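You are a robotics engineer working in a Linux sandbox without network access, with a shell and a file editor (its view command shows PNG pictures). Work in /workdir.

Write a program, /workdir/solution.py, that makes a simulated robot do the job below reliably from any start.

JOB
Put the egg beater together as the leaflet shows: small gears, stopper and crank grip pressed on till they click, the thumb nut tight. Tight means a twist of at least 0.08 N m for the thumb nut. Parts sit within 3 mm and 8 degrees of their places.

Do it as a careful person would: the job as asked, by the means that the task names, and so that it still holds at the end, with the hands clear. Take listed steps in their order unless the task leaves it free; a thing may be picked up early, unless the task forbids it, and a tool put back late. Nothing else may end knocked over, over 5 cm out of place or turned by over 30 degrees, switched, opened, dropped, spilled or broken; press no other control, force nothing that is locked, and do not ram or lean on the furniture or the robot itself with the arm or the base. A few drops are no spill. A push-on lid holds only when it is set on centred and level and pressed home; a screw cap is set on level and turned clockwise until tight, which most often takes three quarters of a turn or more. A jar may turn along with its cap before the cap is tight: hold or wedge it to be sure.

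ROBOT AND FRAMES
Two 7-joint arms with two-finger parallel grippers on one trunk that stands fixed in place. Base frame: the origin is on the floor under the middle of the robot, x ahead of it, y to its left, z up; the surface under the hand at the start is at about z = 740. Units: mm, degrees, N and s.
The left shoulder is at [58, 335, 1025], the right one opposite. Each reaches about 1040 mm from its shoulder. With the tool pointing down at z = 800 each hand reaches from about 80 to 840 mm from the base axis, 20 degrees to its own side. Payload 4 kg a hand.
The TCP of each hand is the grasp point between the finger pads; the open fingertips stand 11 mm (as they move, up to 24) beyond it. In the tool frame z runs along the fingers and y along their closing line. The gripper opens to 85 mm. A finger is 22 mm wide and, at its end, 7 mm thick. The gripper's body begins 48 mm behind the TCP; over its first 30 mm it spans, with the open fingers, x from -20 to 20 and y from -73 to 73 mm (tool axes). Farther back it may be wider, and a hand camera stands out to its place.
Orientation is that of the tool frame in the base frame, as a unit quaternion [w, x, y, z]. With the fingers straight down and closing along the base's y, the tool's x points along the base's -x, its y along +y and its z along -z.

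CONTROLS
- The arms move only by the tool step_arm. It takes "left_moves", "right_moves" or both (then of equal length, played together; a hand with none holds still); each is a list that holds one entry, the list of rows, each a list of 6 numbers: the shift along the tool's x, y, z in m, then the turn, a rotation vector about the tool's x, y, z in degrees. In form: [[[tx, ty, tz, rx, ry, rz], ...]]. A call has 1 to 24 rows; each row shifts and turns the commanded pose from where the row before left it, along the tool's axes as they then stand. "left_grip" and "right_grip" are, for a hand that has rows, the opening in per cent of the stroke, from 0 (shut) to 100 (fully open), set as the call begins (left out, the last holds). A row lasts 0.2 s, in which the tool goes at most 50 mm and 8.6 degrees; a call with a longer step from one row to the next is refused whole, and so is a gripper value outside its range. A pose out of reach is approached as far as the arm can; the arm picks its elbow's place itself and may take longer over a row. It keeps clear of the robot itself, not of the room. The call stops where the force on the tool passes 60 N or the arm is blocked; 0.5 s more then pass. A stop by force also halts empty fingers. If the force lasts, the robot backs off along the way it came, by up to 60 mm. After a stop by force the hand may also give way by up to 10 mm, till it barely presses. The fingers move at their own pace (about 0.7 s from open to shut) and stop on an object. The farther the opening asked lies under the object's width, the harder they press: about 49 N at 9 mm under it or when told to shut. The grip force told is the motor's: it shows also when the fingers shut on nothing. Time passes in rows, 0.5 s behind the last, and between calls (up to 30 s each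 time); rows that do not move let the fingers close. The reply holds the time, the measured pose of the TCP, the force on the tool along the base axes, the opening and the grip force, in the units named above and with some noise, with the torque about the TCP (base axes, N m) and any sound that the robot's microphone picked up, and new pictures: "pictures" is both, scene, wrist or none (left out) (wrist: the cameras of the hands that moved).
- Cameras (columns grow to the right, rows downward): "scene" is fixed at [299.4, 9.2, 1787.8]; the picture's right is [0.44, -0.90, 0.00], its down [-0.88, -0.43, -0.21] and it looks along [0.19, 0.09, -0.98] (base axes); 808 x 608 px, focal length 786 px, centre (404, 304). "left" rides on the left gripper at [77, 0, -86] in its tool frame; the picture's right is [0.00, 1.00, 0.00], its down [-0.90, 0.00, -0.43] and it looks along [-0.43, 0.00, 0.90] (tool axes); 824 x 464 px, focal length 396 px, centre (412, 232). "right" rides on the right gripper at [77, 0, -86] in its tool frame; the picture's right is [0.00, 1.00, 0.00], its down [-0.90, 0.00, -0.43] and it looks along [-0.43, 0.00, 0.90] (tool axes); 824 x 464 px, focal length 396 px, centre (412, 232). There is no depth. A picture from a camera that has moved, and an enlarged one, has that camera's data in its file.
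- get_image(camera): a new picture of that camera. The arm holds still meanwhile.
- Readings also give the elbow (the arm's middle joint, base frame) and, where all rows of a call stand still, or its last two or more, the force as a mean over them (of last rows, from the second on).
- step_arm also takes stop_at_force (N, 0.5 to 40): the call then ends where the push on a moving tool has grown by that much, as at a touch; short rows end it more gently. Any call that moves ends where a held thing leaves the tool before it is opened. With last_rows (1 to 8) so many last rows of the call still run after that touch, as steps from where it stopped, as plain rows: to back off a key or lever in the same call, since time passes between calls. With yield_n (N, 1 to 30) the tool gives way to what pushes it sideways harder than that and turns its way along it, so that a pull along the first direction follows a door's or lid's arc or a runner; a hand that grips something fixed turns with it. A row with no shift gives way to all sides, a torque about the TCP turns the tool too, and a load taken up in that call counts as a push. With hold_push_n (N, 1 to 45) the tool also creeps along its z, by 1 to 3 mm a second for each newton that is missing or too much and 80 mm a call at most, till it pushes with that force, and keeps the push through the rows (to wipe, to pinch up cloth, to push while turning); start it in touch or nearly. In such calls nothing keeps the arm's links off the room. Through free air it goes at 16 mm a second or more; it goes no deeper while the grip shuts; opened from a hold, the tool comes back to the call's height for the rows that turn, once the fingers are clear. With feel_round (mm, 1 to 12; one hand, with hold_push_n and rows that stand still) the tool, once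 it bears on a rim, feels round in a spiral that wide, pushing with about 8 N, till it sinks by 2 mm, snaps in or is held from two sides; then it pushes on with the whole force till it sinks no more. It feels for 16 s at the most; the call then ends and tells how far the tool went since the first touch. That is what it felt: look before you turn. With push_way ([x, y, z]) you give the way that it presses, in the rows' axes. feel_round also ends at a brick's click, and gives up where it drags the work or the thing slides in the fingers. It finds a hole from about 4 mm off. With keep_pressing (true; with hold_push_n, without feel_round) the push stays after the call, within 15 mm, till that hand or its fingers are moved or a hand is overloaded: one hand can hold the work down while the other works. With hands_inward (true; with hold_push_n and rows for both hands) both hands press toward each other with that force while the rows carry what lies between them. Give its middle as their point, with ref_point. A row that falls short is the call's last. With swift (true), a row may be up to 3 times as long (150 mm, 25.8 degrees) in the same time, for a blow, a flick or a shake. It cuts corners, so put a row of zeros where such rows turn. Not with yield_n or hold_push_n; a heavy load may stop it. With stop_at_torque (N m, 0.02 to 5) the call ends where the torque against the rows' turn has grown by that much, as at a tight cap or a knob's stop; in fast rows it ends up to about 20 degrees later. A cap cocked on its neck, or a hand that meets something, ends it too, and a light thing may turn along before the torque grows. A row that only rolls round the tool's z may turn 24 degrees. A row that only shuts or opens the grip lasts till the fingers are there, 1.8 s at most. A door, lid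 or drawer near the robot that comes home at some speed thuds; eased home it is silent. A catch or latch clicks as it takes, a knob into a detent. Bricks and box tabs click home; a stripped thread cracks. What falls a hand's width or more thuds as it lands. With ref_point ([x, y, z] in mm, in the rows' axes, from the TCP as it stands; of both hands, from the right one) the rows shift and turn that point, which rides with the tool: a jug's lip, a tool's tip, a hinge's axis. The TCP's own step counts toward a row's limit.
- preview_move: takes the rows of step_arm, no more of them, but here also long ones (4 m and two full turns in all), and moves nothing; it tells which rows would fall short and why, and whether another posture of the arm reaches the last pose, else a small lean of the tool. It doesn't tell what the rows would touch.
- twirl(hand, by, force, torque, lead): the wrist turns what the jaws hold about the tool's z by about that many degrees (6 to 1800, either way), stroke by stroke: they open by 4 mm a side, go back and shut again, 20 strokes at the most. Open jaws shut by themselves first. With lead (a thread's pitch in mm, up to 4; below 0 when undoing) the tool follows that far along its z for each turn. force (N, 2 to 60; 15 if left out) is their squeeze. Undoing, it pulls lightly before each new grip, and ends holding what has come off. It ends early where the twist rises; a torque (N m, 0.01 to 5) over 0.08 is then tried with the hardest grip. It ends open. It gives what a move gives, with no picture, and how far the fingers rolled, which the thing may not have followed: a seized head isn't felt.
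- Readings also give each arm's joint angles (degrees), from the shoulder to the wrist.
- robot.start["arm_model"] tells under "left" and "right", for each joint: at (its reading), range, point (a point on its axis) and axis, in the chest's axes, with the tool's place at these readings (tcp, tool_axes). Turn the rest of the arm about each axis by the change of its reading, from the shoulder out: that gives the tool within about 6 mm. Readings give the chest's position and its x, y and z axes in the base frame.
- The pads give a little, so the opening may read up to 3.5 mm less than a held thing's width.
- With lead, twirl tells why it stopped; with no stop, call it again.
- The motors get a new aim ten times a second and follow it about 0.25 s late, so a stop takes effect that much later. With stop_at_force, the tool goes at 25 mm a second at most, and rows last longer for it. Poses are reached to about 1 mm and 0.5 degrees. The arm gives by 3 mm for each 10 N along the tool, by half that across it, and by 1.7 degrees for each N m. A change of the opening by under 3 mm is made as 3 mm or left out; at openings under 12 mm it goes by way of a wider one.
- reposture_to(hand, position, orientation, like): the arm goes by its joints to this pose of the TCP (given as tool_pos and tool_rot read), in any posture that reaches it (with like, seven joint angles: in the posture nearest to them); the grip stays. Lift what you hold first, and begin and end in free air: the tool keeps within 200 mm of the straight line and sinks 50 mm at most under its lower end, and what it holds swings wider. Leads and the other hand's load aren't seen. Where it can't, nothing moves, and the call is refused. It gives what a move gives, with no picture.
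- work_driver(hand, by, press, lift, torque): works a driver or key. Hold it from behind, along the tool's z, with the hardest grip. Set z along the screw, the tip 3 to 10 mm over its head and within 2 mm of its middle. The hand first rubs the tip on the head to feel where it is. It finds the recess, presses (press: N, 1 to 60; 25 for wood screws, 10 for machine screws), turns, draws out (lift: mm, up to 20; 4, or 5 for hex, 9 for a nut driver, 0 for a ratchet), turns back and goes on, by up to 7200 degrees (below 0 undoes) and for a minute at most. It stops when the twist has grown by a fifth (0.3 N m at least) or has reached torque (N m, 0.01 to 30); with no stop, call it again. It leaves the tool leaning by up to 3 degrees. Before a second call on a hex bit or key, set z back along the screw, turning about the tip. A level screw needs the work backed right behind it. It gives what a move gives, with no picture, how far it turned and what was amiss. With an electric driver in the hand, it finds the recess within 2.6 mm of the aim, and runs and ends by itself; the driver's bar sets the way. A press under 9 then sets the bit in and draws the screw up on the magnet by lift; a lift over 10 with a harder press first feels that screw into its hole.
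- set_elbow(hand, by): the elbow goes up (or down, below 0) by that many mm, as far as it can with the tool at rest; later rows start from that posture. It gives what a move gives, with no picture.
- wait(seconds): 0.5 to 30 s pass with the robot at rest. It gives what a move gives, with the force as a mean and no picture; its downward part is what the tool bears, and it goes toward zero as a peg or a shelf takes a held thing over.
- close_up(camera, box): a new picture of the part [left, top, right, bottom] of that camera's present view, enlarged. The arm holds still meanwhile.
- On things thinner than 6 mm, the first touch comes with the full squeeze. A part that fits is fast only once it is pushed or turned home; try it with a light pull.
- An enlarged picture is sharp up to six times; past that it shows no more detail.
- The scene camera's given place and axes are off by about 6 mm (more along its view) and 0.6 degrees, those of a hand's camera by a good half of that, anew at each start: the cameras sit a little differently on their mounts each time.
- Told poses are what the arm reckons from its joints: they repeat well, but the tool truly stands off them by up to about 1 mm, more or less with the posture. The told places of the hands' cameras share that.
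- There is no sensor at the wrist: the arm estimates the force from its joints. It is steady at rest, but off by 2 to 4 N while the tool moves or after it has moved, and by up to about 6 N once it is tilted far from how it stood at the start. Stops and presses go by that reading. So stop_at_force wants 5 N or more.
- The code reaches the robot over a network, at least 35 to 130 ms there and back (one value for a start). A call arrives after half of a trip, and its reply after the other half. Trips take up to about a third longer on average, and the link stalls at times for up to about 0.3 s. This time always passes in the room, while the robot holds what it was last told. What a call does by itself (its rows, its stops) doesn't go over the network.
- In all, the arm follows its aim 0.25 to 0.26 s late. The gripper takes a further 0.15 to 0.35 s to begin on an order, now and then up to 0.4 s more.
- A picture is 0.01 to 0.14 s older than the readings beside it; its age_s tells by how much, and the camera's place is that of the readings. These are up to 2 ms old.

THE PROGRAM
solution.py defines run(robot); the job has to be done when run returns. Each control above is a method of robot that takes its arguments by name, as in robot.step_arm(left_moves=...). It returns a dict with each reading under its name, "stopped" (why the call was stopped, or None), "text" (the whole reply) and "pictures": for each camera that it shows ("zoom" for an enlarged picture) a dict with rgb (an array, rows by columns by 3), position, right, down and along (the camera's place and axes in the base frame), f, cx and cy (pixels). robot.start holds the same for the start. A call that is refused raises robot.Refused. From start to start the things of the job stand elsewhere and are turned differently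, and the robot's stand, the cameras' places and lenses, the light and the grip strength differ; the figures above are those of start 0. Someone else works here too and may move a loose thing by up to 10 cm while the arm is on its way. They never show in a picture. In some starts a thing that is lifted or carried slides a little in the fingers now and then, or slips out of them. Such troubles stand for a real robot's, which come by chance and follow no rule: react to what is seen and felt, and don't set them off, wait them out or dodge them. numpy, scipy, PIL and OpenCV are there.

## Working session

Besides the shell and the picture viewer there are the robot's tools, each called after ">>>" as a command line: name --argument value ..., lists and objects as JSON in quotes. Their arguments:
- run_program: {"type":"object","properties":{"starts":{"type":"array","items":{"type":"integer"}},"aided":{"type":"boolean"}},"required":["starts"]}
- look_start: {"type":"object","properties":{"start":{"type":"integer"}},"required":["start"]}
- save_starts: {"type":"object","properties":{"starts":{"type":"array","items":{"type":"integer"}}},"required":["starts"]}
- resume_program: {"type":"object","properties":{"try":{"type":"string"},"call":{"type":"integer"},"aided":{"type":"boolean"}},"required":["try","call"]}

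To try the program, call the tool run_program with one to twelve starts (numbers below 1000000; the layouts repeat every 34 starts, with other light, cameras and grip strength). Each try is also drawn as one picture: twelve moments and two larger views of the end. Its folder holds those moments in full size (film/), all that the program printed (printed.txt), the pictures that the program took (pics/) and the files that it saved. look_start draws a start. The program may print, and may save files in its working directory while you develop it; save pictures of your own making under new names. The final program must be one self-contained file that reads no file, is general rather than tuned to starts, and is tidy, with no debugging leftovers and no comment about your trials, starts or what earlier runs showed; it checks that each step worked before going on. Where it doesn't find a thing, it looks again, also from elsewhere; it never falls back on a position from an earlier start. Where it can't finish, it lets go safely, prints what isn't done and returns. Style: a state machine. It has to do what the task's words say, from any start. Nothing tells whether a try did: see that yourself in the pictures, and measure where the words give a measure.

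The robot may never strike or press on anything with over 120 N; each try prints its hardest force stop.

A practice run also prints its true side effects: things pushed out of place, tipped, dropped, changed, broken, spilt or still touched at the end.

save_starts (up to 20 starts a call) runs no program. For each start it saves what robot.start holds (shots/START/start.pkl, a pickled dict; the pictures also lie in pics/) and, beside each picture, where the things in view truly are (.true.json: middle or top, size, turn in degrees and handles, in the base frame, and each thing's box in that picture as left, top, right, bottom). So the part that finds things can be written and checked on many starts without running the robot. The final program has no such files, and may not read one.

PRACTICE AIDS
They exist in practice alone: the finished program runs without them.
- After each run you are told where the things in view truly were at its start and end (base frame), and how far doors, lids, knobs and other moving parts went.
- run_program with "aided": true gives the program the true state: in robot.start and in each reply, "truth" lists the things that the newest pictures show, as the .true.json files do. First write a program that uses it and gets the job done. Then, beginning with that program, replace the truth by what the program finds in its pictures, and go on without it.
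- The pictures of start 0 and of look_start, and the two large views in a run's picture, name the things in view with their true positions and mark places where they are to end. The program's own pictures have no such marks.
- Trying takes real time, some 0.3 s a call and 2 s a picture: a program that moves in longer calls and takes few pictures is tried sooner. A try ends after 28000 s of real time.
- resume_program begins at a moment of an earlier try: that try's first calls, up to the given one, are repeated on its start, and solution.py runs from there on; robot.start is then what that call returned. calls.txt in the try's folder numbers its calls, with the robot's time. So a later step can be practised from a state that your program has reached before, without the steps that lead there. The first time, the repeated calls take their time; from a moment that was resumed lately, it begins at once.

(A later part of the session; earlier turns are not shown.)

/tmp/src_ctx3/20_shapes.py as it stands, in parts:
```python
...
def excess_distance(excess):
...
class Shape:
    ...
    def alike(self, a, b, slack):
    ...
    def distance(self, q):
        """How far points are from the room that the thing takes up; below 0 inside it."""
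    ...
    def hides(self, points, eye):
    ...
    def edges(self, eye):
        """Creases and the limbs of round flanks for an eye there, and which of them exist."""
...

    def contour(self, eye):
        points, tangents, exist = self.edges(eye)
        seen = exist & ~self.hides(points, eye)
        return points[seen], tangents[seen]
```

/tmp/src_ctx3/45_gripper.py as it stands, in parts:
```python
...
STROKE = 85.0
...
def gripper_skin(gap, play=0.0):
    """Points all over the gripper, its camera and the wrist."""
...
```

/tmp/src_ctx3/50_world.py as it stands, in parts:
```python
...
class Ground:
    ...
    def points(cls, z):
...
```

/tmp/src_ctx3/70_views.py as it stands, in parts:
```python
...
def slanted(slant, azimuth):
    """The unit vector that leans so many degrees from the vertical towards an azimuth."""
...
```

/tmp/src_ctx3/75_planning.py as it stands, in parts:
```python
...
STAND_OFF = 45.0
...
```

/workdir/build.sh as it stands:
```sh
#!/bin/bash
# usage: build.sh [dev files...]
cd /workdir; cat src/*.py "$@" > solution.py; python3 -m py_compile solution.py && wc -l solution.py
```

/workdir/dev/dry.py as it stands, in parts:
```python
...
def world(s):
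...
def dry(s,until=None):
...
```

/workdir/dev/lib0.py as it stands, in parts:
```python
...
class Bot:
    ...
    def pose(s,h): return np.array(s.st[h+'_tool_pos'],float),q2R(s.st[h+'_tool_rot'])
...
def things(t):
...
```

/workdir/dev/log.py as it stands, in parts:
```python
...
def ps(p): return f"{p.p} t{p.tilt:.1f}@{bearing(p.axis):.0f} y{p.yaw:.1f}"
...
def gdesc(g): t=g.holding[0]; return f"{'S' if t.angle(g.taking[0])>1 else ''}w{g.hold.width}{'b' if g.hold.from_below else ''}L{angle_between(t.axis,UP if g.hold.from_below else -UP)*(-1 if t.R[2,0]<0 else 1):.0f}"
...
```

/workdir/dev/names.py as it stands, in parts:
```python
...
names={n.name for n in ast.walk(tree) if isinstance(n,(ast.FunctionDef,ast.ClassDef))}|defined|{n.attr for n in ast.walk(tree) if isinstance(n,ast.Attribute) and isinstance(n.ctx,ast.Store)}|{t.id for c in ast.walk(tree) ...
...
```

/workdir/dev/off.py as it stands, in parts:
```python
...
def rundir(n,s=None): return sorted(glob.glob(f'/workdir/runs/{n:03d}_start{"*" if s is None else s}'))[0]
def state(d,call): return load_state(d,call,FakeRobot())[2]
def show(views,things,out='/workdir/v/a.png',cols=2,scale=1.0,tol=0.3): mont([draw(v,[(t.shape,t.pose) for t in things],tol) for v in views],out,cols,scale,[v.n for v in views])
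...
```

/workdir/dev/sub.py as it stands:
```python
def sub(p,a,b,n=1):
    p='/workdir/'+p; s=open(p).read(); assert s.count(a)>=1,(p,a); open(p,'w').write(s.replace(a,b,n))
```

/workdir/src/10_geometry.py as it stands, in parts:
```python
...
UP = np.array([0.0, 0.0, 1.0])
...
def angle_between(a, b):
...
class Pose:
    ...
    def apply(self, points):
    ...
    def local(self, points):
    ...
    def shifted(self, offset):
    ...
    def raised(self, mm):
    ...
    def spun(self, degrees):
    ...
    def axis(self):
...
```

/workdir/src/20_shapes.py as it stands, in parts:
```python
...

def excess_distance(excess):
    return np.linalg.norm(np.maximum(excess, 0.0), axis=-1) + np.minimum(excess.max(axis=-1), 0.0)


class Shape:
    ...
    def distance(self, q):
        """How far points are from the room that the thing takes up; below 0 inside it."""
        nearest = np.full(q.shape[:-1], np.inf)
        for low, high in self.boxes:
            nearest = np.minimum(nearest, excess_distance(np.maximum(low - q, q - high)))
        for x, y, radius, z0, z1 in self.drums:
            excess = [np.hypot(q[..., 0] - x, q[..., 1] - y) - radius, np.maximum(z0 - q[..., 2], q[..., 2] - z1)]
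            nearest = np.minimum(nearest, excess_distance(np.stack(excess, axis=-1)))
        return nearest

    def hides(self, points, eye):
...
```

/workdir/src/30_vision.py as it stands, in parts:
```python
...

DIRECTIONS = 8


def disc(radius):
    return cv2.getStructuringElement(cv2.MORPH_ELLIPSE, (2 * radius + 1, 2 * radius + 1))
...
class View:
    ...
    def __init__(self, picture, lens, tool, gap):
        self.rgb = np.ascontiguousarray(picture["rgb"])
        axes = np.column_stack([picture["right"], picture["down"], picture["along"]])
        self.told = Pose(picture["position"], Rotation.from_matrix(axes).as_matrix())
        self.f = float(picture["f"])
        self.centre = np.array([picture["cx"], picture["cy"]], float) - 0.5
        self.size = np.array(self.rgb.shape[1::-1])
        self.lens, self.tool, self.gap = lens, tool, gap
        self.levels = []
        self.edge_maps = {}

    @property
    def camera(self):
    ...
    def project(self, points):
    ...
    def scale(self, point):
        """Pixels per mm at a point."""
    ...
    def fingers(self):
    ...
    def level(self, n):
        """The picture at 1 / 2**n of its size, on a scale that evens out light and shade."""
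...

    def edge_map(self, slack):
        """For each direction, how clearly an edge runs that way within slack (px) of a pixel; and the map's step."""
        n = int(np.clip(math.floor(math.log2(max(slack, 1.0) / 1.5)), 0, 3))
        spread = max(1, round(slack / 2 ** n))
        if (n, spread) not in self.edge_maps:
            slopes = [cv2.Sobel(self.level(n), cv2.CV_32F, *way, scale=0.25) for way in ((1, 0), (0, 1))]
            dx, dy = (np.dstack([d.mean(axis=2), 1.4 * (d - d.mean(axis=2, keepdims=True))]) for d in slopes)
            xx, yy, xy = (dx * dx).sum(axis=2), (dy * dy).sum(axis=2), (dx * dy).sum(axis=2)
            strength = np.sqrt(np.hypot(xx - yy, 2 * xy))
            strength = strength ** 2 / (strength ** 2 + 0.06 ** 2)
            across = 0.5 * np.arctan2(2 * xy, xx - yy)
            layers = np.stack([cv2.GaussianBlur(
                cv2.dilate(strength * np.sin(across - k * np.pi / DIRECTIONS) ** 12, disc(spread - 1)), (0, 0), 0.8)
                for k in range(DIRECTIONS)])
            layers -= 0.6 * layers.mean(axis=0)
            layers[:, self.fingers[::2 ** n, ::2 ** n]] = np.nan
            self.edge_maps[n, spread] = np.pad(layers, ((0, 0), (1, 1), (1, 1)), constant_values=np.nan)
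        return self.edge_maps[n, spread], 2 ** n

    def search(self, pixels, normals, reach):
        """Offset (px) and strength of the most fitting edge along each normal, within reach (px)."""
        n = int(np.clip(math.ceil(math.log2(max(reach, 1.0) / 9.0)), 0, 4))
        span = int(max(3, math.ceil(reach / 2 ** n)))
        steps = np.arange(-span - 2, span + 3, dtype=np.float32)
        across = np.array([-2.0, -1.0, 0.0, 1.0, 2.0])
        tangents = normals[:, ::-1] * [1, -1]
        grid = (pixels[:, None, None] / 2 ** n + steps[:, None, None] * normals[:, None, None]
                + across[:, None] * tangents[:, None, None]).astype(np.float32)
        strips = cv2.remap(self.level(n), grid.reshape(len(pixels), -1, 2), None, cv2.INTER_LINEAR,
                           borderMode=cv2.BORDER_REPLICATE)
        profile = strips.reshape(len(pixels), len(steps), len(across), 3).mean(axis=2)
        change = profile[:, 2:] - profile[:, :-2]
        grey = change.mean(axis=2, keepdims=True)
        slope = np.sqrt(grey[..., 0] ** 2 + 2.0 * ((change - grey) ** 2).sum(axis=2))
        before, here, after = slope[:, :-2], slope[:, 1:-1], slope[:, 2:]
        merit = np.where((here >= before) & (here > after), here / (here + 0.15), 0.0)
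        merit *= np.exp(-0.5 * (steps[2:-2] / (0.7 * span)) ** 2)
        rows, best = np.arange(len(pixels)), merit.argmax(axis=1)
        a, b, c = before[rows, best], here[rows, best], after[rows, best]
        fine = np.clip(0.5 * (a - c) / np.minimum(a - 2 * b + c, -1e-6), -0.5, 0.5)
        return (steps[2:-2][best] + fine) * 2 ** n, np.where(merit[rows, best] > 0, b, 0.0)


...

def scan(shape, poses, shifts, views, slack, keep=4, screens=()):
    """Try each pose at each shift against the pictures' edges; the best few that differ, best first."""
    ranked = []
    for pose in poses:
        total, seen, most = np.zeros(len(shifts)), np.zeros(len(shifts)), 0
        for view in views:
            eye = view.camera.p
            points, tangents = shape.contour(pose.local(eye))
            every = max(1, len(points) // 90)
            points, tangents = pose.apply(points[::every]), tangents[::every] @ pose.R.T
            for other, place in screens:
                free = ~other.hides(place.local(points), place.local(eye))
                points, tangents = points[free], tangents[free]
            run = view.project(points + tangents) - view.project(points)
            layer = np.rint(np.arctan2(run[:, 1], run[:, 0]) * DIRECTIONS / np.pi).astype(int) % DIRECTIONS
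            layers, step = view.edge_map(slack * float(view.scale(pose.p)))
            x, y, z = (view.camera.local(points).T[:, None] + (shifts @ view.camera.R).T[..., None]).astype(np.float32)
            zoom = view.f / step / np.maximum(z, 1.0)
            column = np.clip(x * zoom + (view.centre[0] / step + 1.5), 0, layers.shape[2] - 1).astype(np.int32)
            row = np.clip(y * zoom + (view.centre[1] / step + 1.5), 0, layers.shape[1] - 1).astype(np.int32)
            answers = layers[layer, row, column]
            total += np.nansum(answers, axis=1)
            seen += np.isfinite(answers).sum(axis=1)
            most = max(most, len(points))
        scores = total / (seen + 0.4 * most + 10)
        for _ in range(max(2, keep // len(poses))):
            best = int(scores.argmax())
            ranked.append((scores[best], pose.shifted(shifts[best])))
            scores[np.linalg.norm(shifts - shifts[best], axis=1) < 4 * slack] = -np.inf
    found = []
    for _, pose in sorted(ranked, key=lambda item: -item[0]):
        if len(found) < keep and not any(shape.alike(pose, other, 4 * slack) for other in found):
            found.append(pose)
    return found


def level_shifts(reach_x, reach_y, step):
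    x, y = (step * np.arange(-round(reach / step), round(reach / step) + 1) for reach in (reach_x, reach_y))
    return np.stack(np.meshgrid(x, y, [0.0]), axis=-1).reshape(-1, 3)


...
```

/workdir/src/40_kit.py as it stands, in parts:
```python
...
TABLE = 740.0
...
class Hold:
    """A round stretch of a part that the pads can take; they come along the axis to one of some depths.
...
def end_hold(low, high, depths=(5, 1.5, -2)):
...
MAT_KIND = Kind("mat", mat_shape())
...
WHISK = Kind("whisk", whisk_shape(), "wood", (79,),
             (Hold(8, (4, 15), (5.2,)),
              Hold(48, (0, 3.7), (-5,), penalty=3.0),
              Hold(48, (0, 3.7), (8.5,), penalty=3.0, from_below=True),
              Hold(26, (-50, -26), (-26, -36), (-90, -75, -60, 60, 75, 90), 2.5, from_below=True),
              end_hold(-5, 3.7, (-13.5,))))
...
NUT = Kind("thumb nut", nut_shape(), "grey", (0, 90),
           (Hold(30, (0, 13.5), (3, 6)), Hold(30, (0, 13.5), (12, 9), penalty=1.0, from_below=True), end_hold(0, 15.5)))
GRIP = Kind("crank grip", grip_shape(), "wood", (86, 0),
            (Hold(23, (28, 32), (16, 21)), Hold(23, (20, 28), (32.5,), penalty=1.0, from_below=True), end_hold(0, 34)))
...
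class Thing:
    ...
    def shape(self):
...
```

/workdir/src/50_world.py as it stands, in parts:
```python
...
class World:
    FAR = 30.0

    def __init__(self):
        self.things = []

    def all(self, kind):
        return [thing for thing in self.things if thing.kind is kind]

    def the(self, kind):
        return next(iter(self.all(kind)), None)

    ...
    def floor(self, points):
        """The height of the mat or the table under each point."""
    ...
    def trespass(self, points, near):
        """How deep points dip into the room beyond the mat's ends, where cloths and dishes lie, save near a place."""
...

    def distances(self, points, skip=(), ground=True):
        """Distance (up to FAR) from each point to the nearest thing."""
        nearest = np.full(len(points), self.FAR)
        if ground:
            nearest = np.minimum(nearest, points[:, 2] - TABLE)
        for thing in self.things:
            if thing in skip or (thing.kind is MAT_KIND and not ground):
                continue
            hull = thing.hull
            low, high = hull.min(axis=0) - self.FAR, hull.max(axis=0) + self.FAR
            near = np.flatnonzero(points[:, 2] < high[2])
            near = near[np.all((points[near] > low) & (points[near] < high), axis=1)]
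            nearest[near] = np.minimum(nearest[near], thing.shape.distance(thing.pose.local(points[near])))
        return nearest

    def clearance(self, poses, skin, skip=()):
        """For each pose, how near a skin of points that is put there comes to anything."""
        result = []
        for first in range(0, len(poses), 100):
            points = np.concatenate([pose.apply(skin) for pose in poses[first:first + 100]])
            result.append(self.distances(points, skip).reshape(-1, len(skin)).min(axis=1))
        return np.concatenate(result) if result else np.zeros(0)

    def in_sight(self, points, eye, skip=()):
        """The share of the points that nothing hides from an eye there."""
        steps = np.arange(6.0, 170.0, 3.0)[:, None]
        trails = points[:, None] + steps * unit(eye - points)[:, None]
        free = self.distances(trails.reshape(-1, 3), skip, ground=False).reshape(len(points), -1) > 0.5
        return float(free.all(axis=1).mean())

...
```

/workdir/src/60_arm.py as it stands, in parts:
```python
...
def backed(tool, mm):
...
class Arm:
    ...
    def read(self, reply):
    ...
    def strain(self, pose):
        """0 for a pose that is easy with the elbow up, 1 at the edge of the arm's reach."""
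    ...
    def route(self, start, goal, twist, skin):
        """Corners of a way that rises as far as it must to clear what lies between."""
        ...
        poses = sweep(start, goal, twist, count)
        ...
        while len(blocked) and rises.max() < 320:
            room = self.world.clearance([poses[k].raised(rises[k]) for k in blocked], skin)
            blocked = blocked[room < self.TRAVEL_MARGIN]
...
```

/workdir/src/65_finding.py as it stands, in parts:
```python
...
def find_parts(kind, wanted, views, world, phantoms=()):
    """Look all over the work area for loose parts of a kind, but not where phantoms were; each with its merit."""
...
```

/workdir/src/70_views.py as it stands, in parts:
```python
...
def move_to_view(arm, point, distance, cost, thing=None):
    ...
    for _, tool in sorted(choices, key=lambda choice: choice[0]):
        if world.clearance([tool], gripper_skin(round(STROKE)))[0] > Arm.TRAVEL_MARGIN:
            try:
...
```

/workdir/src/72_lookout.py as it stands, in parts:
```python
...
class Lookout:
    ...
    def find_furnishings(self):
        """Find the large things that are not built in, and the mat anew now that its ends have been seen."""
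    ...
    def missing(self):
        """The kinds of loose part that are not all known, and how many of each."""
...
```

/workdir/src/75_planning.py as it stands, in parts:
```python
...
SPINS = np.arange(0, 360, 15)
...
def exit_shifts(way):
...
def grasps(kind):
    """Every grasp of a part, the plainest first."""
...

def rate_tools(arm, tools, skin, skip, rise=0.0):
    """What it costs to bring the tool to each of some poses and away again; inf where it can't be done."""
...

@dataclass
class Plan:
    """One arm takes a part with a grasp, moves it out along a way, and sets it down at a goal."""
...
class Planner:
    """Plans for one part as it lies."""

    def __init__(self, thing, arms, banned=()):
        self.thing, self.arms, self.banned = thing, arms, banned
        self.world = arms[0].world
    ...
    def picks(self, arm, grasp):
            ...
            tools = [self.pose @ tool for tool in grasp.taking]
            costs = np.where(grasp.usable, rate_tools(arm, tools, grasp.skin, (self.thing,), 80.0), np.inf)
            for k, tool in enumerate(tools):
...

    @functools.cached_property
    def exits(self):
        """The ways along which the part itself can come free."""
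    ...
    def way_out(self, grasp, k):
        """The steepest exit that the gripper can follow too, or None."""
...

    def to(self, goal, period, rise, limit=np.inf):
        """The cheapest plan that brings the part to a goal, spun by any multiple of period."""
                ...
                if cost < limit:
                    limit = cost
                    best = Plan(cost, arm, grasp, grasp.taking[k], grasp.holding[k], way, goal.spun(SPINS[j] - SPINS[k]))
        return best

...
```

```bash
cd /workdir && python3 - <<'X'
import sys; sys.path.insert(0,'dev')
from sub import sub
sub('src/75_planning.py',"""                    limit = cost
                    best = Plan(cost, arm, grasp, grasp.taking[k], grasp.holding[k], way, goal.spun(SPINS[j] - SPINS[k]))
""","""                    limit, spun = cost, goal.spun(SPINS[j] - SPINS[k])
                    best = Plan(cost, arm, grasp, grasp.taking[k], grasp.holding[k], way, spun)
""")
sub('src/20_shapes.py','''def excess_distance(excess):
    return np.linalg.norm(np.maximum(excess, 0.0), axis=-1) + np.minimum(excess.max(axis=-1), 0.0)
''','''def excess_distance(*excesses):
    """The distance from a solid, given how far points lie beyond it in some directions that are square."""
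    outside = np.sqrt(sum(np.maximum(excess, 0.0) ** 2 for excess in excesses))
    return outside + np.minimum(functools.reduce(np.maximum, excesses), 0.0)
''')
sub('src/20_shapes.py','''        nearest = np.full(q.shape[:-1], np.inf)
        for low, high in self.boxes:
            nearest = np.minimum(nearest, excess_distance(np.maximum(low - q, q - high)))
        for x, y, radius, z0, z1 in self.drums:
            excess = [np.hypot(q[..., 0] - x, q[..., 1] - y) - radius, np.maximum(z0 - q[..., 2], q[..., 2] - z1)]
            nearest = np.minimum(nearest, excess_distance(np.stack(excess, axis=-1)))
        return nearest
''','''        nearest, (x, y, z) = np.full(q.shape[:-1], np.inf), np.moveaxis(q, -1, 0).copy()
        for low, high in self.boxes:
            excesses = (np.maximum(a - v, v - b) for a, b, v in zip(low, high, (x, y, z)))
            nearest = np.minimum(nearest, excess_distance(*excesses))
        for x0, y0, radius, z0, z1 in self.drums:
            aside = np.sqrt((x - x0) ** 2 + (y - y0) ** 2) - radius
            nearest = np.minimum(nearest, excess_distance(aside, np.maximum(z0 - z, z - z1)))
        return nearest
''')
sub('src/50_world.py','''        nearest = np.full(len(points), self.FAR)
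        if ground:
            nearest = np.minimum(nearest, points[:, 2] - TABLE)
        for thing in self.things:
            if thing in skip or (thing.kind is MAT_KIND and not ground):
                continue
            hull = thing.hull
            low, high = hull.min(axis=0) - self.FAR, hull.max(axis=0) + self.FAR
            near = np.flatnonzero(points[:, 2] < high[2])
            near = near[np.all((points[near] > low) & (points[near] < high), axis=1)]
            nearest[near] = np.minimum(nearest[near], thing.shape.distance(thing.pose.local(points[near])))
        return nearest
''','''        nearest, (x, y, z) = np.full(len(points), reach), points.T.copy()
        if ground:
            nearest = np.minimum(nearest, z - TABLE)
        for thing in self.things:
            if thing in skip or (thing.kind is MAT_KIND and not ground):
                continue
            hull = thing.hull.T.copy()
            low, high = hull.min(axis=1) - reach, hull.max(axis=1) + reach
            near = np.flatnonzero((z < high[2]) & (x > low[0]) & (x < high[0]) & (y > low[1]) & (y < high[1]))
            if len(near):
                nearest[near] = np.minimum(nearest[near], thing.shape.distance(thing.pose.local(points[near])))
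        return nearest
''')
sub('src/50_world.py','''    def distances(self, points, skip=(), ground=True):
        """Distance (up to FAR) from each point to the nearest thing."""''','''    def distances(self, points, skip=(), ground=True, reach=30.0):
        """Distance (up to reach) from each point to the nearest thing."""''')
sub('src/50_world.py','''    FAR = 30.0

''','')
sub('src/50_world.py','''    def clearance(self, poses, skin, skip=()):
        """For each pose, how near a skin of points that is put there comes to anything."""''','''    def clearance(self, poses, skin, skip=(), reach=8.0):
        """For each pose, how near (up to reach) a skin of points that is put there comes to anything."""''')
sub('src/50_world.py','self.distances(points, skip).reshape','self.distances(points, skip, reach=reach).reshape')
sub('src/50_world.py','skip, ground=False).reshape(len(points), -1) > 0.5','skip, False, 1.0).reshape(len(points), -1) > 0.5')
sub('src/60_arm.py','for k in blocked], skin)','for k in blocked], skin, (), self.TRAVEL_MARGIN)')
sub('src/70_views.py','gripper_skin(round(STROKE)))[0] > Arm.TRAVEL_MARGIN','gripper_skin(round(STROKE)), (), Arm.TRAVEL_MARGIN)[0] >= Arm.TRAVEL_MARGIN')
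sub('src/40_kit.py','''           (Hold(30, (0, 13.5), (3, 6)), Hold(30, (0, 13.5), (12, 9), penalty=1.0, from_below=True), end_hold(0, 15.5)))''','''           (Hold(30, (0, 13.5), (3, 6)), Hold(30, (0, 13.5), (12, 9), penalty=1.0, from_below=True),
            end_hold(0, 15.5)))''')
X
grep -n "clearance(\|FAR" src/*.py | cut -c1-170; cat > dev/x1.py <<'X'
exec(open('/workdir/dev/dry.py').read())
job=dry(16,'first whisk'); th=job.part; P=Planner(th,job.arms); print(ps(th.pose),[(t.kind.name,ps(t.pose)) for t in job.world.things[:5]])
for g in grasps(WHISK):
    for arm in job.arms:
        c=P.picks(arm,g)
        if np.isfinite(c.min()): print(gdesc(g),arm.side,c.min(),P.way_out(g,c.argmin()))
    if g.hold.endwise:
        T=[th.pose@t for t in g.taking]; T=[t for t in T if t.axis[2]<-.6]
        print(np.array([job.arms[1].strain(t) for t in T]),job.world.clearance(T,g.skin,(th,)))
import time;t=time.time();dry(5)
X
python3 dev/x1.py 2>&1 | cut -c1-400 | grep -v '^$'
```

```text
src/50_world.py:79:    def clearance(self, poses, skin, skip=(), reach=8.0):
src/60_arm.py:172:            room = self.world.clearance([poses[k].raised(rises[k]) for k in blocked], skin, (), self.TRAVEL_MARGIN)
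src/70_views.py:30:        if world.clearance([tool], gripper_skin(round(STROKE)), (), Arm.TRAVEL_MARGIN)[0] >= Arm.TRAVEL_MARGIN:
src/75_planning.py:82:    able = able[arm.world.clearance([tools[k] for k in able], skin, skip) > 0.4]
src/75_planning.py:85:    for k, room in zip(able, arm.world.clearance(near, skin, skip).reshape(-1, len(way_in)).min(axis=1)):
src/75_planning.py:128:            return self.world.clearance(poses, self.thing.shape.hull, (self.thing,)).min()
src/75_planning.py:138:                (way for way in self.exits if self.world.clearance(
src/75_planning.py:212:        costs[world.clearance([rest.raised(4.0) for rest in rests], load.shape.hull) < 3.5] = np.inf
src/90_assembly.py:215:        if self.world.clearance([tool.raised(step.catch / 2)], self.plan.grasp.skin)[0] < 0.0:
[ 725.51 -178.79  771.74] t79.4@133 y33.7 [('mat', '[ 612.59 -130.49  740.  ] t0.0@98 y0.9'), ('leaflet', '[ 783.74 -147.59  740.  ] t0.0@-123 y0.8'), ('whisk stand', '[ 718.15 -364.28  748.  ] t0.0@0 y91.1'), ('deck', '[ 642.04 -129.21  833.  ] t0.0@0 y-89.3'), ('tub', '[ 642.04 -129.21  748.  ] t0.0@95 y90.7')]
[2.93 0.   0.   0.35 1.06 1.75 2.38] [-12.98  -2.72  -3.08  -2.75  -1.74  -5.6  -12.94]
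[2.93 0.   0.   0.35 1.06 1.75 2.38] [-12.92  -2.72  -3.08  -2.75  -1.74   1.54 -12.31]
5 |de |wh |wh |ge |ge |st Rrw24L90:3.7 |wh |co |nu |gr Rlw34L90:2.2 t13
```

```bash
cd /workdir && cat > dev/x1.py <<'X'
exec(open('/workdir/dev/dry.py').read())
job=dry(16,'first whisk'); th=job.part; P=Planner(th,job.arms); W=job.world
res=[]
for g in grasps(WHISK):
    for t in g.taking:
        t=th.pose@t; st=job.arms[1].strain(t)
        if t.axis[2]<-.6 and st<1.15:
            pts=t.apply(g.skin); c={o.kind.name:round(float(o.shape.distance(o.pose.local(pts)).min()),1) for o in W.things if o is not th}
            res.append((min(c.values()),gdesc(g),round(st,2),round(job.arms[1].strain(backed(t,45)),2),round(job.arms[1].strain(t.raised(80)),2),sorted(c.items(),key=lambda x:x[1])[:3]))
for r in sorted(res,key=lambda r:-r[0])[:10]: print(r)
X
python3 dev/x1.py 2>&1 | cut -c1-400 | grep -v '^$'
```

```text
(0.9, 'w26bL-90', 0.55, 0.58, 0.66, [('whisk stand', 0.9), ('mat', 4.6), ('leaflet', 4.6)])
(0.9, 'w26bL90', 0.55, 0.58, 0.66, [('whisk stand', 0.9), ('mat', 4.6), ('leaflet', 4.6)])
(-0.6, 'Sw26bL-90', 0.55, 0.58, 0.66, [('leaflet', -0.6), ('tub', 4.4), ('mat', 4.9)])
(-0.6, 'Sw26bL90', 0.55, 0.58, 0.66, [('leaflet', -0.6), ('tub', 4.4), ('mat', 4.9)])
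(-1.3, 'w48bL70', 1.03, 1.14, 1.09, [('tub', -1.3), ('mat', 1.6), ('whisk stand', 3.0)])
(-1.3, 'w48bL-80', 0.69, 0.75, 0.78, [('tub', -1.3), ('deck', -0.9), ('mat', 5.0)])
(-1.3, 'w48bL80', 0.69, 0.75, 0.78, [('tub', -1.3), ('deck', -0.9), ('mat', 5.0)])
(-1.5, 'Sw26bL-90', 0.55, 0.58, 0.66, [('whisk stand', -1.5), ('leaflet', -0.9), ('mat', 3.3)])
(-1.5, 'Sw26bL90', 0.55, 0.58, 0.66, [('whisk stand', -1.5), ('mat', 3.3), ('leaflet', 5.8)])
(-1.5, 'Sw26bL90', 0.0, 0.0, 0.02, [('mat', -1.5), ('tub', -1.0), ('leaflet', -0.4)])
```

```bash
cd /workdir && python3 - <<'X'
import sys; sys.path.insert(0,'dev')
from sub import sub
s=open('src/75_planning.py').read()
a=s.index('def rate_tools'); b=s.index('@dataclass\nclass Plan')
s=s[:a]+'''def rate_tools(arm, tools, skin, skip, rise=0.0, brush=0.0):
    """What it costs to bring the tool to each of some poses and away again; inf where it can't be done.

    At a high cost the gripper's outline, which is drawn wide, may reach into things by up to brush.
    """
    world, costs = arm.world, np.full(len(tools), np.inf)
    strains = np.array([arm.strain(tool) if tool.axis[2] < -0.25 else np.inf for tool in tools])
    for k in np.flatnonzero(strains < 1.0):
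        strains[k] = max(strains[k], arm.strain(backed(tools[k], STAND_OFF)), arm.strain(tools[k].raised(rise)))
    able = np.flatnonzero(strains < 1.0)
    standing = [thing for thing in world.things if thing.kind is not MAT_KIND]
    able = able[world.clearance([tools[k] for k in able], skin[skin[:, 2] > -60.0], standing) > 0.4]
    able = able[world.clearance([tools[k] for k in able], skin, skip) > 0.4 - brush]
    way_in = ((0, 6), (15, 2), (30, 0), (STAND_OFF, 0), (STAND_OFF, 30))
    near = [backed(tools[k], back).raised(up) for k in able for back, up in way_in]
    for k, room in zip(able, world.clearance(near, skin, skip).reshape(-1, len(way_in)).min(axis=1)):
        if room > 1.0 - brush:
            costs[k] = (1.5 * strains[k] ** 2 + (angle_between(tools[k].axis, -UP) / 45) ** 2
                        + float(np.interp(room, (-3.0, 1.0, 7.0), (12.0, 1.8, 0.0)))
                        + 0.1 * world.trespass(tools[k].apply(skin), tools[k].p))
    return costs


'''+s[b:]
s=s.replace('''    """Plans for one part as it lies."""
''','''    """Plans for one part as it lies."""

    BRUSH = 4.0
''').replace("(self.thing,), 80.0), np.inf)","(self.thing,), 80.0, self.BRUSH), np.inf)")
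s=s.replace("""            costs = np.where(grasp.usable, rate_tools(arm, tools, grasp.skin, (self.thing,), 80.0, self.BRUSH), np.inf)
""","""            costs = rate_tools(arm, tools, grasp.skin, (self.thing,), 80.0, self.BRUSH)
            costs[~grasp.usable] = np.inf
""")
a=s.index('    @functools.cached_property\n    def exits'); b=s.index('    def to(self')
s=s[:a]+'''    def room(self, pose, skin, shifts):
        return self.world.clearance([pose.shifted(shift) for shift in shifts], skin, (self.thing,)).min()

    @functools.cached_property
    def exits(self):
        """The ways along which the part itself can come free."""
        hull = self.thing.shape.hull
        least = min(self.room(self.pose, hull, [np.zeros(3)]), 0.0) - 1.0
        ways = [UP] + [slanted(slant, azimuth) for slant in (30, 60, 85) for azimuth in range(0, 360, 45)]
        return [way for way in ways if self.room(self.pose, hull, exit_shifts(way)) > least]

    def way_out(self, grasp, k):
        """The steepest exit that the gripper can follow too, or None."""
        if (grasp, k) not in self.ways_out:
            tool, skin = self.pose @ grasp.taking[k], gripper_skin(grasp.hold.width)
            least = min(self.room(tool, skin, [np.zeros(3)]) - 0.3, 0.5)
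            self.ways_out[grasp, k] = next(
                (way for way in self.exits if self.room(tool, skin, exit_shifts(way)) > least), None)
        return self.ways_out[grasp, k]

'''+s[b:]
open('src/75_planning.py','w').write(s)
X
python3 dev/names.py; (python3 dev/dry.py 5 10 15 16 & python3 dev/dry.py 17 25 26 31; wait) 2>&1 | cut -c1-400
```

```text
unused ['__matmul__']
long []
17 |de |wh rw8L60:5.0 |wh Rrw26bL-90:7.4 |ge |ge |st |wh |co |nu |gr t6
5 |de |wh |wh |ge |ge |st Rrw24L90:3.7 |wh |co |nu |gr Rlw34L90:2.2 t12
10 |de |wh |wh |ge |ge |st |wh |co |nu |gr t3
25 |de |wh Rrw9L90:2.1 |wh rw8L60:5.6 |ge |ge |st |wh |co |nu |gr Rlw34L90:2.7 t9
26 |de |wh Rrw9L90:2.2 |wh |ge |ge |st |wh |co |nu |gr RrSw23L80:5.4w t9
15 |de |wh Rlw9L90:2.3 |wh |ge |ge |st Rlw18L90:2.0 |wh |co |nu |gr t10
31 |de |wh |wh lw8L50:6.6 |ge |ge |st |wh |co |nu |gr Rlw34L90:4.2 t6
16 |de |wh Rrw9L90:13.6 | MISSING whisk |ge |ge |st |wh |co |nu |gr Rrw34L90:2.0 t7
```

```bash
cd /workdir
./build.sh dev/log.py
```

```text
2471 solution.py
```

>>> run_program --starts '[0,4,5,10,11,16,17,23,26,28,30,31]' --aided true

```text
start 0: the simulator could not run this start; take another

start 4: the program did not end by itself; ended at 136 s after 82 calls; force stops 0; side effects: none; picture: runs/023_start4/film.png
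truly, at the start (base frame, mm): beater tub middle [609.0, -35.0, 788.0], turned -57.0 degrees; gear deck middle [594.0, 334.0, 774.0], turned -86.0 degrees; whisk head middle [475.0, -305.0, 767.0], turned -77.0 degrees; whisk head middle [856.0, -353.0, 776.0], turned 128.0 degrees; crank wheel middle [420.0, 296.0, 764.0], turned 11.0 degrees; steel collar middle [732.0, 45.0, 751.0], turned -95.0 degrees; small gear middle [436.0, -27.0, 754.0], turned 75.0 degrees; small gear middle [454.0, -89.0, 754.0], turned 102.0 degrees; thumb nut middle [478.0, 79.0, 756.0], turned -16.0 degrees; crank grip middle [433.0, -159.0, 758.0], turned 115.0 degrees; filler stopper middle [752.0, -43.0, 752.0], turned 89.0 degrees; whisk stand middle [663.0, -253.0, 782.0], turned -91.0 degrees; egg beater board middle [568.0, -16.0, 744.0], turned -91.0 degrees; red napkin middle [606.0, -522.0, 756.0], its own corners [[567.0, -550.0, 741.0], [511.0, -484.0, 741.0], [587.0, -426.0, 750.0], [716.0, -612.0, 741.0]], 27% lying open
truly, at the end (base frame, mm): beater tub middle [609.0, -35.0, 788.0], turned -57.0 degrees; gear deck middle [594.0, 334.0, 774.0], turned -86.0 degrees; whisk head middle [475.0, -305.0, 767.0], turned -77.0 degrees; whisk head middle [856.0, -371.0, 776.0], turned 136.0 degrees; crank wheel middle [420.0, 296.0, 764.0], turned 11.0 degrees; steel collar middle [732.0, 45.0, 751.0], turned -95.0 degrees; small gear middle [436.0, -27.0, 754.0], turned 75.0 degrees; small gear middle [454.0, -89.0, 754.0], turned 102.0 degrees; thumb nut middle [478.0, 79.0, 756.0], turned -16.0 degrees; crank grip middle [433.0, -159.0, 758.0], turned 115.0 degrees; filler stopper middle [752.0, -43.0, 752.0], turned 89.0 degrees; egg carrier middle [625.0, 625.0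, 770.0], turned -90.0 degrees; cooker dome middle [815.0, 615.0, 795.0], turned -90.0 degrees; egg bread half middle [430.0, -715.0, 748.0], turned -86.0 degrees; red napkin middle [606.0, -522.0, 756.0], its own corners [[567.0, -550.0, 741.0], [511.0, -484.0, 741.0], [587.0, -426.0, 750.0], [716.0, -612.0, 741.0]], 27% lying open; egg beater leaflet middle [872.0, 85.0, 873.0], turned -89.0 degrees

start 5: the simulator could not run this start; take another

start 10: the simulator could not run this start; take another

start 11: the simulator could not run this start; take another

start 16: the simulator could not run this start; take another

start 17: the program did not end by itself; ended at 116 s after 80 calls; force stops 0; side effects: none; picture: runs/023_start17/film.png
truly, at the start (base frame, mm): beater tub middle [461.0, -40.0, 788.0], turned -2.0 degrees; gear deck middle [552.0, 264.0, 774.0], turned -71.0 degrees; whisk head middle [651.0, -241.0, 768.0], turned -84.0 degrees; whisk head middle [664.0, -5.0, 763.0], turned 52.0 degrees; crank wheel middle [371.0, 260.0, 764.0], turned -76.0 degrees; steel collar middle [425.0, 345.0, 751.0], turned -98.0 degrees; small gear middle [335.0, 44.0, 754.0], turned 120.0 degrees; small gear middle [509.0, -282.0, 754.0], turned 36.0 degrees; thumb nut middle [386.0, -130.0, 756.0], turned 25.0 degrees; crank grip middle [642.0, 78.0, 758.0], turned 19.0 degrees; filler stopper middle [423.0, -255.0, 757.0], turned -88.0 degrees; whisk stand middle [593.0, -227.0, 782.0], turned -91.0 degrees; red napkin middle [556.0, -472.0, 756.0], its own corners [[517.0, -500.0, 741.0], [461.0, -435.0, 741.0], [537.0, -376.0, 750.0], [666.0, -562.0, 741.0]], 27% lying open; egg beater board middle [495.0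, 9.0, 744.0], turned -91.0 degrees
truly, at the end (base frame, mm): beater tub middle [461.0, -40.0, 788.0], turned -2.0 degrees; gear deck middle [552.0, 264.0, 774.0], turned -71.0 degrees; whisk head middle [651.0, -241.0, 768.0], turned -84.0 degrees; whisk head middle [664.0, -5.0, 763.0], turned 52.0 degrees; crank wheel middle [371.0, 260.0, 764.0], turned -76.0 degrees; steel collar middle [425.0, 345.0, 751.0], turned -98.0 degrees; small gear middle [335.0, 44.0, 754.0], turned 120.0 degrees; small gear middle [509.0, -282.0, 754.0], turned 36.0 degrees; thumb nut middle [386.0, -130.0, 756.0], turned 25.0 degrees; crank grip middle [642.0, 78.0, 758.0], turned 19.0 degrees; filler stopper middle [423.0, -255.0, 757.0], turned -88.0 degrees; egg beater board middle [495.0, 9.0, 744.0], turned -91.0 degrees; egg beater leaflet middle [848.0, 118.0, 873.0], turned -90.0 degrees; egg bread half middle [380.0, -665.0, 748.0], turned -86.0 degrees; red napkin middle [556.0, -472.0, 756.0], its own corners [[517.0, -500.0, 741.0], [461.0, -435.0, 741.0], [537.0, -376.0, 750.0], [666.0, -562.0, 741.0]], 27% lying open; egg bread half middle [468.0, -665.0, 748.0], turned -93.0 degrees

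start 23: the simulator could not run this start; take another

start 26: the simulator could not run this start; take another

start 28: the simulator could not run this start; take another

start 30: the simulator could not run this start; take another

start 31: the simulator could not run this start; take another
```

```bash
cd /workdir; ls -d runs/023*; for s in 4 17; do tail -5 runs/023_start$s/log.txt | cut -c1-250; cat runs/023_start$s/printed.txt | tail -3; tail -2 runs/023_start$s/calls.txt | cut -c1-200; done; free -m; df -h /workdir /tmp | cat; du -sh runs; ps aux --sort=-%mem | head -5 | cut -c1-160
```

```text
runs/023_start0
runs/023_start10
runs/023_start11
runs/023_start16
runs/023_start17
runs/023_start23
runs/023_start26
runs/023_start28
runs/023_start30
runs/023_start31
runs/023_start4
runs/023_start5
   find_parts crank wheel [('[402.72 293.76 746.97] t0.0@0 y11.2', 0.91)]
   find_parts whisk [('[ 843.5  -359.    759.03] t150.1@-172 y-178.3', 0.78), ('[ 451.86 -306.12  772.1 ] t81.1@-179 y-14.6', 0.67)]
   find_parts small gear [('[453.99 -87.92 747.95] t0.0@0 y12.2', 0.7), ('[436.56 -24.97 748.37] t7.8@-82 y14.0', 0.69)]
   find_parts stopper [('[763.85 -43.57 750.71] t83.0@178 y39.1', 0.76)]
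   find_parts crank grip [('[ 415.69 -160.08  757.8 ] t88.5@3 y-61.5', 0.86)]
80 135.9 s step_arm
81 136.0 s get_image
   find_parts crank wheel [('[367.41 277.3  747.45] t0.0@0 y-76.1', 0.89)]
   find_parts whisk [('[684.06 -19.85 762.39] t88.1@-40 y48.5', 0.87), ('[ 632.76 -233.7   776.82] t69.6@162 y33.7', 0.75)]
   find_parts small gear [('[335.62  42.89 747.15] t0.0@0 y-0.6', 0.88), ('[ 508.82 -283.41  746.33] t6.1@-77 y6.6', 0.74)]
   find_parts stopper [('[ 423.5  -258.05  746.5 ] t7.4@114 y1.7', 0.84)]
   find_parts crank grip [('[643.9   95.7  756.23] t85.1@-92 y-1.6', 0.82)]
79 115.6 s step_arm
80 115.6 s get_image
               total        used        free      shared  buff/cache   available
Mem:            3984         298        3764          13          91        3685
Swap:              0           0           0
Filesystem      Size  Used Avail Use% Mounted on
/dev/vda        252G  3.8G   78G   5% /
/dev/vda        252G  3.8G   78G   5% /
2.0G	runs
USER       PID %CPU %MEM    VSZ   RSS TTY      STAT START   TIME COMMAND
root         1  0.3  0.3  66216 13836 ?        S<Ll 01:42   1:00 /process_api --firecracker-init --addr 0.0.0.0:2024 --max-ws-buffer-size 32768 --block-local-co
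agent    11103  0.0  0.1   7112  4232 ?        R    07:00   0:00 ps aux --sort=-%mem
agent    11082  0.0  0.0   6316  3544 ?        S    07:00   0:00 bash /dev/fd/3
```

```bash
cd /workdir && for d in runs/023_*; do echo $d $(ls $d | wc -l) $(grep -c . $d/log.txt) $(grep '==' $d/log.txt | tail -1) '|' $(tail -1 $d/log.txt | cut -c1-40); done; dmesg 2>/dev/null | tail -5; ls -la --time-style=full-iso runs/023_start0 | head -8; ls -l --time-style=full-iso runs/023_start*/log.txt | awk '{print $3,$7,$9}'; cat > dev/x1.py <<'X'
exec(open('/workdir/dev/off.py').read())
import resource
def rss(): return resource.getrusage(resource.RUSAGE_SELF).ru_maxrss//1024
d=rundir(23,17); print(rss()); calls=sorted(int(f[-8:-4]) for f in glob.glob(d+'/s*.pkl')); job=state(d,calls[-1]); print(calls,rss())
job.lookout.find_furnishings(); print(rss(),time.time()-T0)
for k,c in job.lookout.missing():
    f=find_parts(k,c,job.lookout.views,job.world); job.world.things+=[t for t,_ in f]; print(k.name,rss(),round(time.time()-T0))
print([(k,v.nbytes>>20) for k,v in job.lookout.views[0].edge_maps.items()])
X
python3 dev/x1.py
```

```text
runs/023_start0 29 23 == take_stock @79 t205 deck on the tub | find_parts stopper [('[ 339.88 -220.0
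runs/023_start10 29 20 == take_stock @81 t220 deck on the tub | find_parts crank wheel [('[454.02 126
runs/023_start11 29 24 == take_stock @79 t210 deck on the tub | find_parts crank grip [('[ 524.29 -21
runs/023_start16 29 21 == take_stock @81 t216 deck on the tub | find_parts crank wheel [('[452.18 86
runs/023_start17 32 23 == take_stock @80 t205 deck on the tub | find_parts crank grip [('[643.9 95.
runs/023_start23 29 21 == take_stock @79 t218 deck on the tub | find_parts small gear [('[ 401.91 -24
runs/023_start26 29 19 == take_stock @79 t203 deck on the tub | find_parts crank wheel [('[423.51 125
runs/023_start28 29 20 == take_stock @78 t199 deck on the tub | find_parts whisk [('[ 517.38 -368.78
runs/023_start30 29 21 == take_stock @79 t208 deck on the tub | find_parts whisk [('[ 616.04 -369.56
runs/023_start31 29 19 == take_stock @79 t210 deck on the tub | find_parts crank wheel [('[350.46 214
runs/023_start4 32 25 == take_stock @82 t276 deck on the tub | find_parts crank grip [('[ 415.69 -16
runs/023_start5 29 24 == take_stock @80 t192 deck on the tub | find_parts crank grip [('[648.85 0.
total 10992
drwxr-xr-x  4 agent agent   4096 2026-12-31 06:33:46.871170654 +0000 .
drwxr-xr-x 62 agent agent   4096 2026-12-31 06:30:55.956772396 +0000 ..
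drwxr-xr-x  2 agent agent   4096 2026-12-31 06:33:44.748778565 +0000 .link
-rw-r--r--  1 agent agent   1456 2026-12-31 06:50:26.796815189 +0000 log.txt
drwxr-xr-x  2 agent agent   4096 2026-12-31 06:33:44.739218401 +0000 pics
-rw-r--r--  1 agent agent      0 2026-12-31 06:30:21.856562844 +0000 printed.txt
-rw-r--r--  1 agent agent   4393 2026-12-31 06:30:22.347700525 +0000 s0000.pkl
agent 06:50:26.796815189 runs/023_start0/log.txt
agent 06:40:44.440793904 runs/023_start10/log.txt
agent 06:50:45.668815879 runs/023_start11/log.txt
agent 06:41:07.856794760 runs/023_start16/log.txt
agent 06:40:27.928793301 runs/023_start17/log.txt
agent 06:42:10.280797042 runs/023_start23/log.txt
agent 06:40:27.604793289 runs/023_start26/log.txt
agent 06:41:45.380796132 runs/023_start28/log.txt
agent 06:48:33.520811049 runs/023_start30/log.txt
agent 06:40:41.268793789 runs/023_start31/log.txt
agent 06:42:08.132796963 runs/023_start4/log.txt
agent 06:48:28.840810878 runs/023_start5/log.txt
96
[0, 32, 80] 113
264 21.28123950958252
crank wheel 264 28
whisk 376 47
small gear 423 54
stopper 446 57
crank grip 481 64
thumb nut 1100 68
collar 1200 71
[((1, 3), 2), ((0, 3), 11), ((0, 2), 11)]
```

```bash
cd /workdir && rm -rf runs/023_start{0,10,11,16,23,26,28,30,31,5}/.link 2>/dev/null; python3 - <<'X'
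import sys; sys.path.insert(0,'dev')
from sub import sub
s=open('src/30_vision.py').read()
a=s.index('    def edge_map(self'); b=s.index('    def search(self')
s=s[:a]+'''    @functools.lru_cache(maxsize=6)
    def edge_map(self, n, spread):
        """For each direction, how clearly an edge runs that way within spread of a pixel of level n."""
        slopes = [cv2.Sobel(self.level(n), cv2.CV_32F, *way, scale=0.25) for way in ((1, 0), (0, 1))]
        dx, dy = (cv2.transform(slope, GREY_AND_TINTS) for slope in slopes)
        xx, yy, xy = (cv2.transform(a * b, np.ones((1, 4))) for a, b in ((dx, dx), (dy, dy), (dx, dy)))
        strength = np.hypot(xx - yy, 2 * xy)
        strength /= strength + 0.06 ** 2
        normal = 0.5 * np.arctan2(2 * xy, xx - yy)
        layers = np.stack([cv2.GaussianBlur(
            cv2.dilate(strength * cv2.pow(np.sin(normal - k * math.pi / DIRECTIONS), 12), disc(spread - 1)),
            (0, 0), 0.8) for k in range(DIRECTIONS)])
        layers -= 0.6 * layers.mean(axis=0)
        layers = np.rint(EDGE_UNIT * layers).astype(np.int8)
        layers[:, self.fingers[::2 ** n, ::2 ** n]] = UNSEEN
        return np.pad(layers, ((0, 0), (1, 1), (1, 1)), constant_values=UNSEEN)

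    def edge_support(self, points, tangents, shifts, slack):
        """For each shift of some edge points, how much edge the picture has there and how many of them it shows."""
        slack *= float(self.scale(points.mean(axis=0)))
        n = int(np.clip(math.floor(math.log2(max(slack, 1.0) / 1.5)), 0, 3))
        layers = self.edge_map(n, int(np.clip(round(slack / 2 ** n), 1, 6)))
        run = self.project(points + tangents) - self.project(points)
        layer = np.rint(np.arctan2(run[:, 1], run[:, 0]) * DIRECTIONS / np.pi).astype(np.int32) % DIRECTIONS
        _, height, width = layers.shape
        left, top = (float(centre) / 2 ** n + 1.5 for centre in self.centre)
        points = self.camera.local(points).T.astype(np.float32)
        support, shown = [], []
        for some in np.array_split((shifts @ self.camera.R).astype(np.float32), 1 + len(shifts) // 1500):
            x, y, z = points[:, None] + some.T[..., None]
            zoom = self.f / 2 ** n / np.maximum(z, 1.0)
            column = np.clip(x * zoom + left, 0, width - 1).astype(np.int32)
            row = np.clip(y * zoom + top, 0, height - 1).astype(np.int32)
            answers = layers.take((layer * height + row) * width + column)
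            seen = answers != UNSEEN
            support.append((answers * seen).sum(axis=1) / EDGE_UNIT)
            shown.append(seen.sum(axis=1))
        return np.concatenate(support), np.concatenate(shown)

'''+s[b:]
s=s.replace("        self.edge_maps = {}\n","")
s=s.replace("DIRECTIONS = 8\n","DIRECTIONS = 8\nEDGE_UNIT, UNSEEN = 120.0, -128\nGREY_AND_TINTS = np.vstack([np.full(3, 1 / 3), 1.4 * (np.eye(3) - 1 / 3)])\n")
a=s.index('def scan('); b=s.index('def level_shifts')
s=s[:a]+'''def scan(shape, poses, shifts, views, slack, keep=4, screens=()):
    """Try each pose at each shift against the pictures' edges; the best few that differ, best first."""
    support, shown = np.zeros((2, len(poses), len(shifts)), np.float32)
    most = np.zeros((len(poses), 1))
    for view, (k, pose) in itertools.product(views, enumerate(poses)):
        eye = view.camera.p
        points, tangents = shape.contour(pose.local(eye), 150)
        points, tangents = pose.apply(points), tangents @ pose.R.T
        for other, place in screens:
            free = ~other.hides(place.local(points), place.local(eye))
            points, tangents = points[free], tangents[free]
        if len(points):
            answer = view.edge_support(points, tangents, shifts, slack, poses[0].apply(shape.middle))
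            support[k], shown[k], most[k] = support[k] + answer[0], shown[k] + answer[1], max(most[k, 0], len(points))
    ranked = []
    for pose, scores in zip(poses, support / (shown + 0.4 * most + 10)):
        for _ in range(max(2, keep // len(poses))):
            best = int(scores.argmax())
            ranked.append((scores[best], pose.shifted(shifts[best])))
            scores[np.linalg.norm(shifts - shifts[best], axis=1) < 4 * slack] = -np.inf
    found = []
    for _, pose in sorted(ranked, key=lambda item: -item[0]):
        if len(found) < keep and not any(shape.alike(pose, other, 4 * slack) for other in found):
            found.append(pose)
    return found


'''+s[b:]
s=s.replace("def edge_support(self, points, tangents, shifts, slack):","def edge_support(self, points, tangents, shifts, slack):")
s=s.replace("        slack *= float(self.scale(points.mean(axis=0)))\n","")
s=s.replace("view.edge_support(points, tangents, shifts, slack, poses[0].apply(shape.middle))","view.edge_support(points, tangents, shifts, slack * float(view.scale(poses[0].p)))")
s=s.replace("how much edge the picture has there and how many of them it shows.","how much edge lies within slack (px), and how many of them show.")
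open('src/30_vision.py','w').write(s)
sub('src/20_shapes.py','''    def contour(self, eye):
        points, tangents, exist = self.edges(eye)
        seen = exist & ~self.hides(points, eye)
        return points[seen], tangents[seen]
''','''    def contour(self, eye, count=None):
        """The edge points that an eye there sees, and their directions; with a count, of a sample of that size."""
        points, tangents, exist = self.edges(eye)
        picked = np.flatnonzero(exist)
        if count is not None and len(picked) > count:
            picked = picked[(np.arange(count) * len(picked) / count).astype(int)]
        picked = picked[~self.hides(points[picked], eye)]
        return points[picked], tangents[picked]
''')
X
python3 dev/names.py; sed -i '$d' dev/x1.py; sed -i 's/print(k.name,rss(),round(time.time()-T0))/print(k.name,rss(),round(time.time()-T0),[(ps(t.pose),round(m,2)) for t,m in f])/' dev/x1.py; python3 -m cProfile -o /tmp/p dev/x1.py; python3 -c "
import pstats;pstats.Stats('/tmp/p').sort_stats('tottime').print_stats(14)" | cut -c1-150 | grep -v '^$' | sed 's/\/nix[^ ]*site-packages//'
```

```text
unused ['__matmul__']
long []
100
[0, 32, 80] 117
194 17.11396598815918
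crank wheel 217 22 [('[367.41 277.31 747.45] t0.0@0 y-76.1', 0.89)]
whisk 299 38 [('[684.11 -19.77 762.52] t88.0@-40 y47.5', 0.86), ('[ 631.43 -237.14  767.  ] t73.1@164 y25.8', 0.64)]
small gear 299 42 [('[335.62  42.9  747.18] t0.0@0 y-0.6', 0.88), ('[ 508.84 -283.42  746.4 ] t6.0@-78 y6.5', 0.74)]
stopper 299 45 [('[ 423.5  -258.07  746.52] t7.5@114 y14.9', 0.84)]
crank grip 299 51 [('[643.9   95.7  756.23] t85.1@-92 y-1.6', 0.82)]
thumb nut 302 53 [('[ 386.18 -131.21  745.14] t0.0@0 y-0.8', 0.92)]
collar 304 55 [('[425.38 344.54 747.19] t7.7@36 y-0.1', 0.93)]
Thu Dec 31 07:03:44 2026    /tmp/p
         13094322 function calls (13076927 primitive calls) in 56.040 seconds
   Ordered by: internal time
   List reduced from 2823 to 14 due to restriction <14>
   ncalls  tottime  percall  cumtime  percall filename:lineno(function)
     7550   13.731    0.002   18.652    0.002 src/30_vision.py:128(edge_support)
   615117    8.462    0.000    8.462    0.000 {method 'reduce' of 'numpy.ufunc' objects}
    27772    3.261    0.000   14.589    0.001 src/20_shapes.py:176(hides)
    41293    3.003    0.000    4.238    0.000 src/20_shapes.py:88(<lambda>)
    12472    2.690    0.000    6.940    0.001 src/30_vision.py:149(search)
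    13472    1.774    0.000    4.916    0.000 src/30_vision.py:62(fingers_hide)
    22563    1.597    0.000    1.597    0.000 src/20_shapes.py:101(<lambda>)
    61697    1.434    0.000    1.434    0.000 {built-in method numpy._core._multiarray_umath.interp}
    20073    1.432    0.000    3.343    0.000 src/20_shapes.py:96(<lambda>)
    23862    1.367    0.000    1.367    0.000 {method 'take' of 'numpy.ndarray' objects}
     6924    1.071    0.000    1.367    0.000 src/20_shapes.py:118(solid)
    12472    0.847    0.000    0.847    0.000 {remap}
    20398    0.661    0.000    1.935    0.000 src/20_shapes.py:180(edges)
   126020    0.515    0.000    1.074    0.000 /numpy/lin
```

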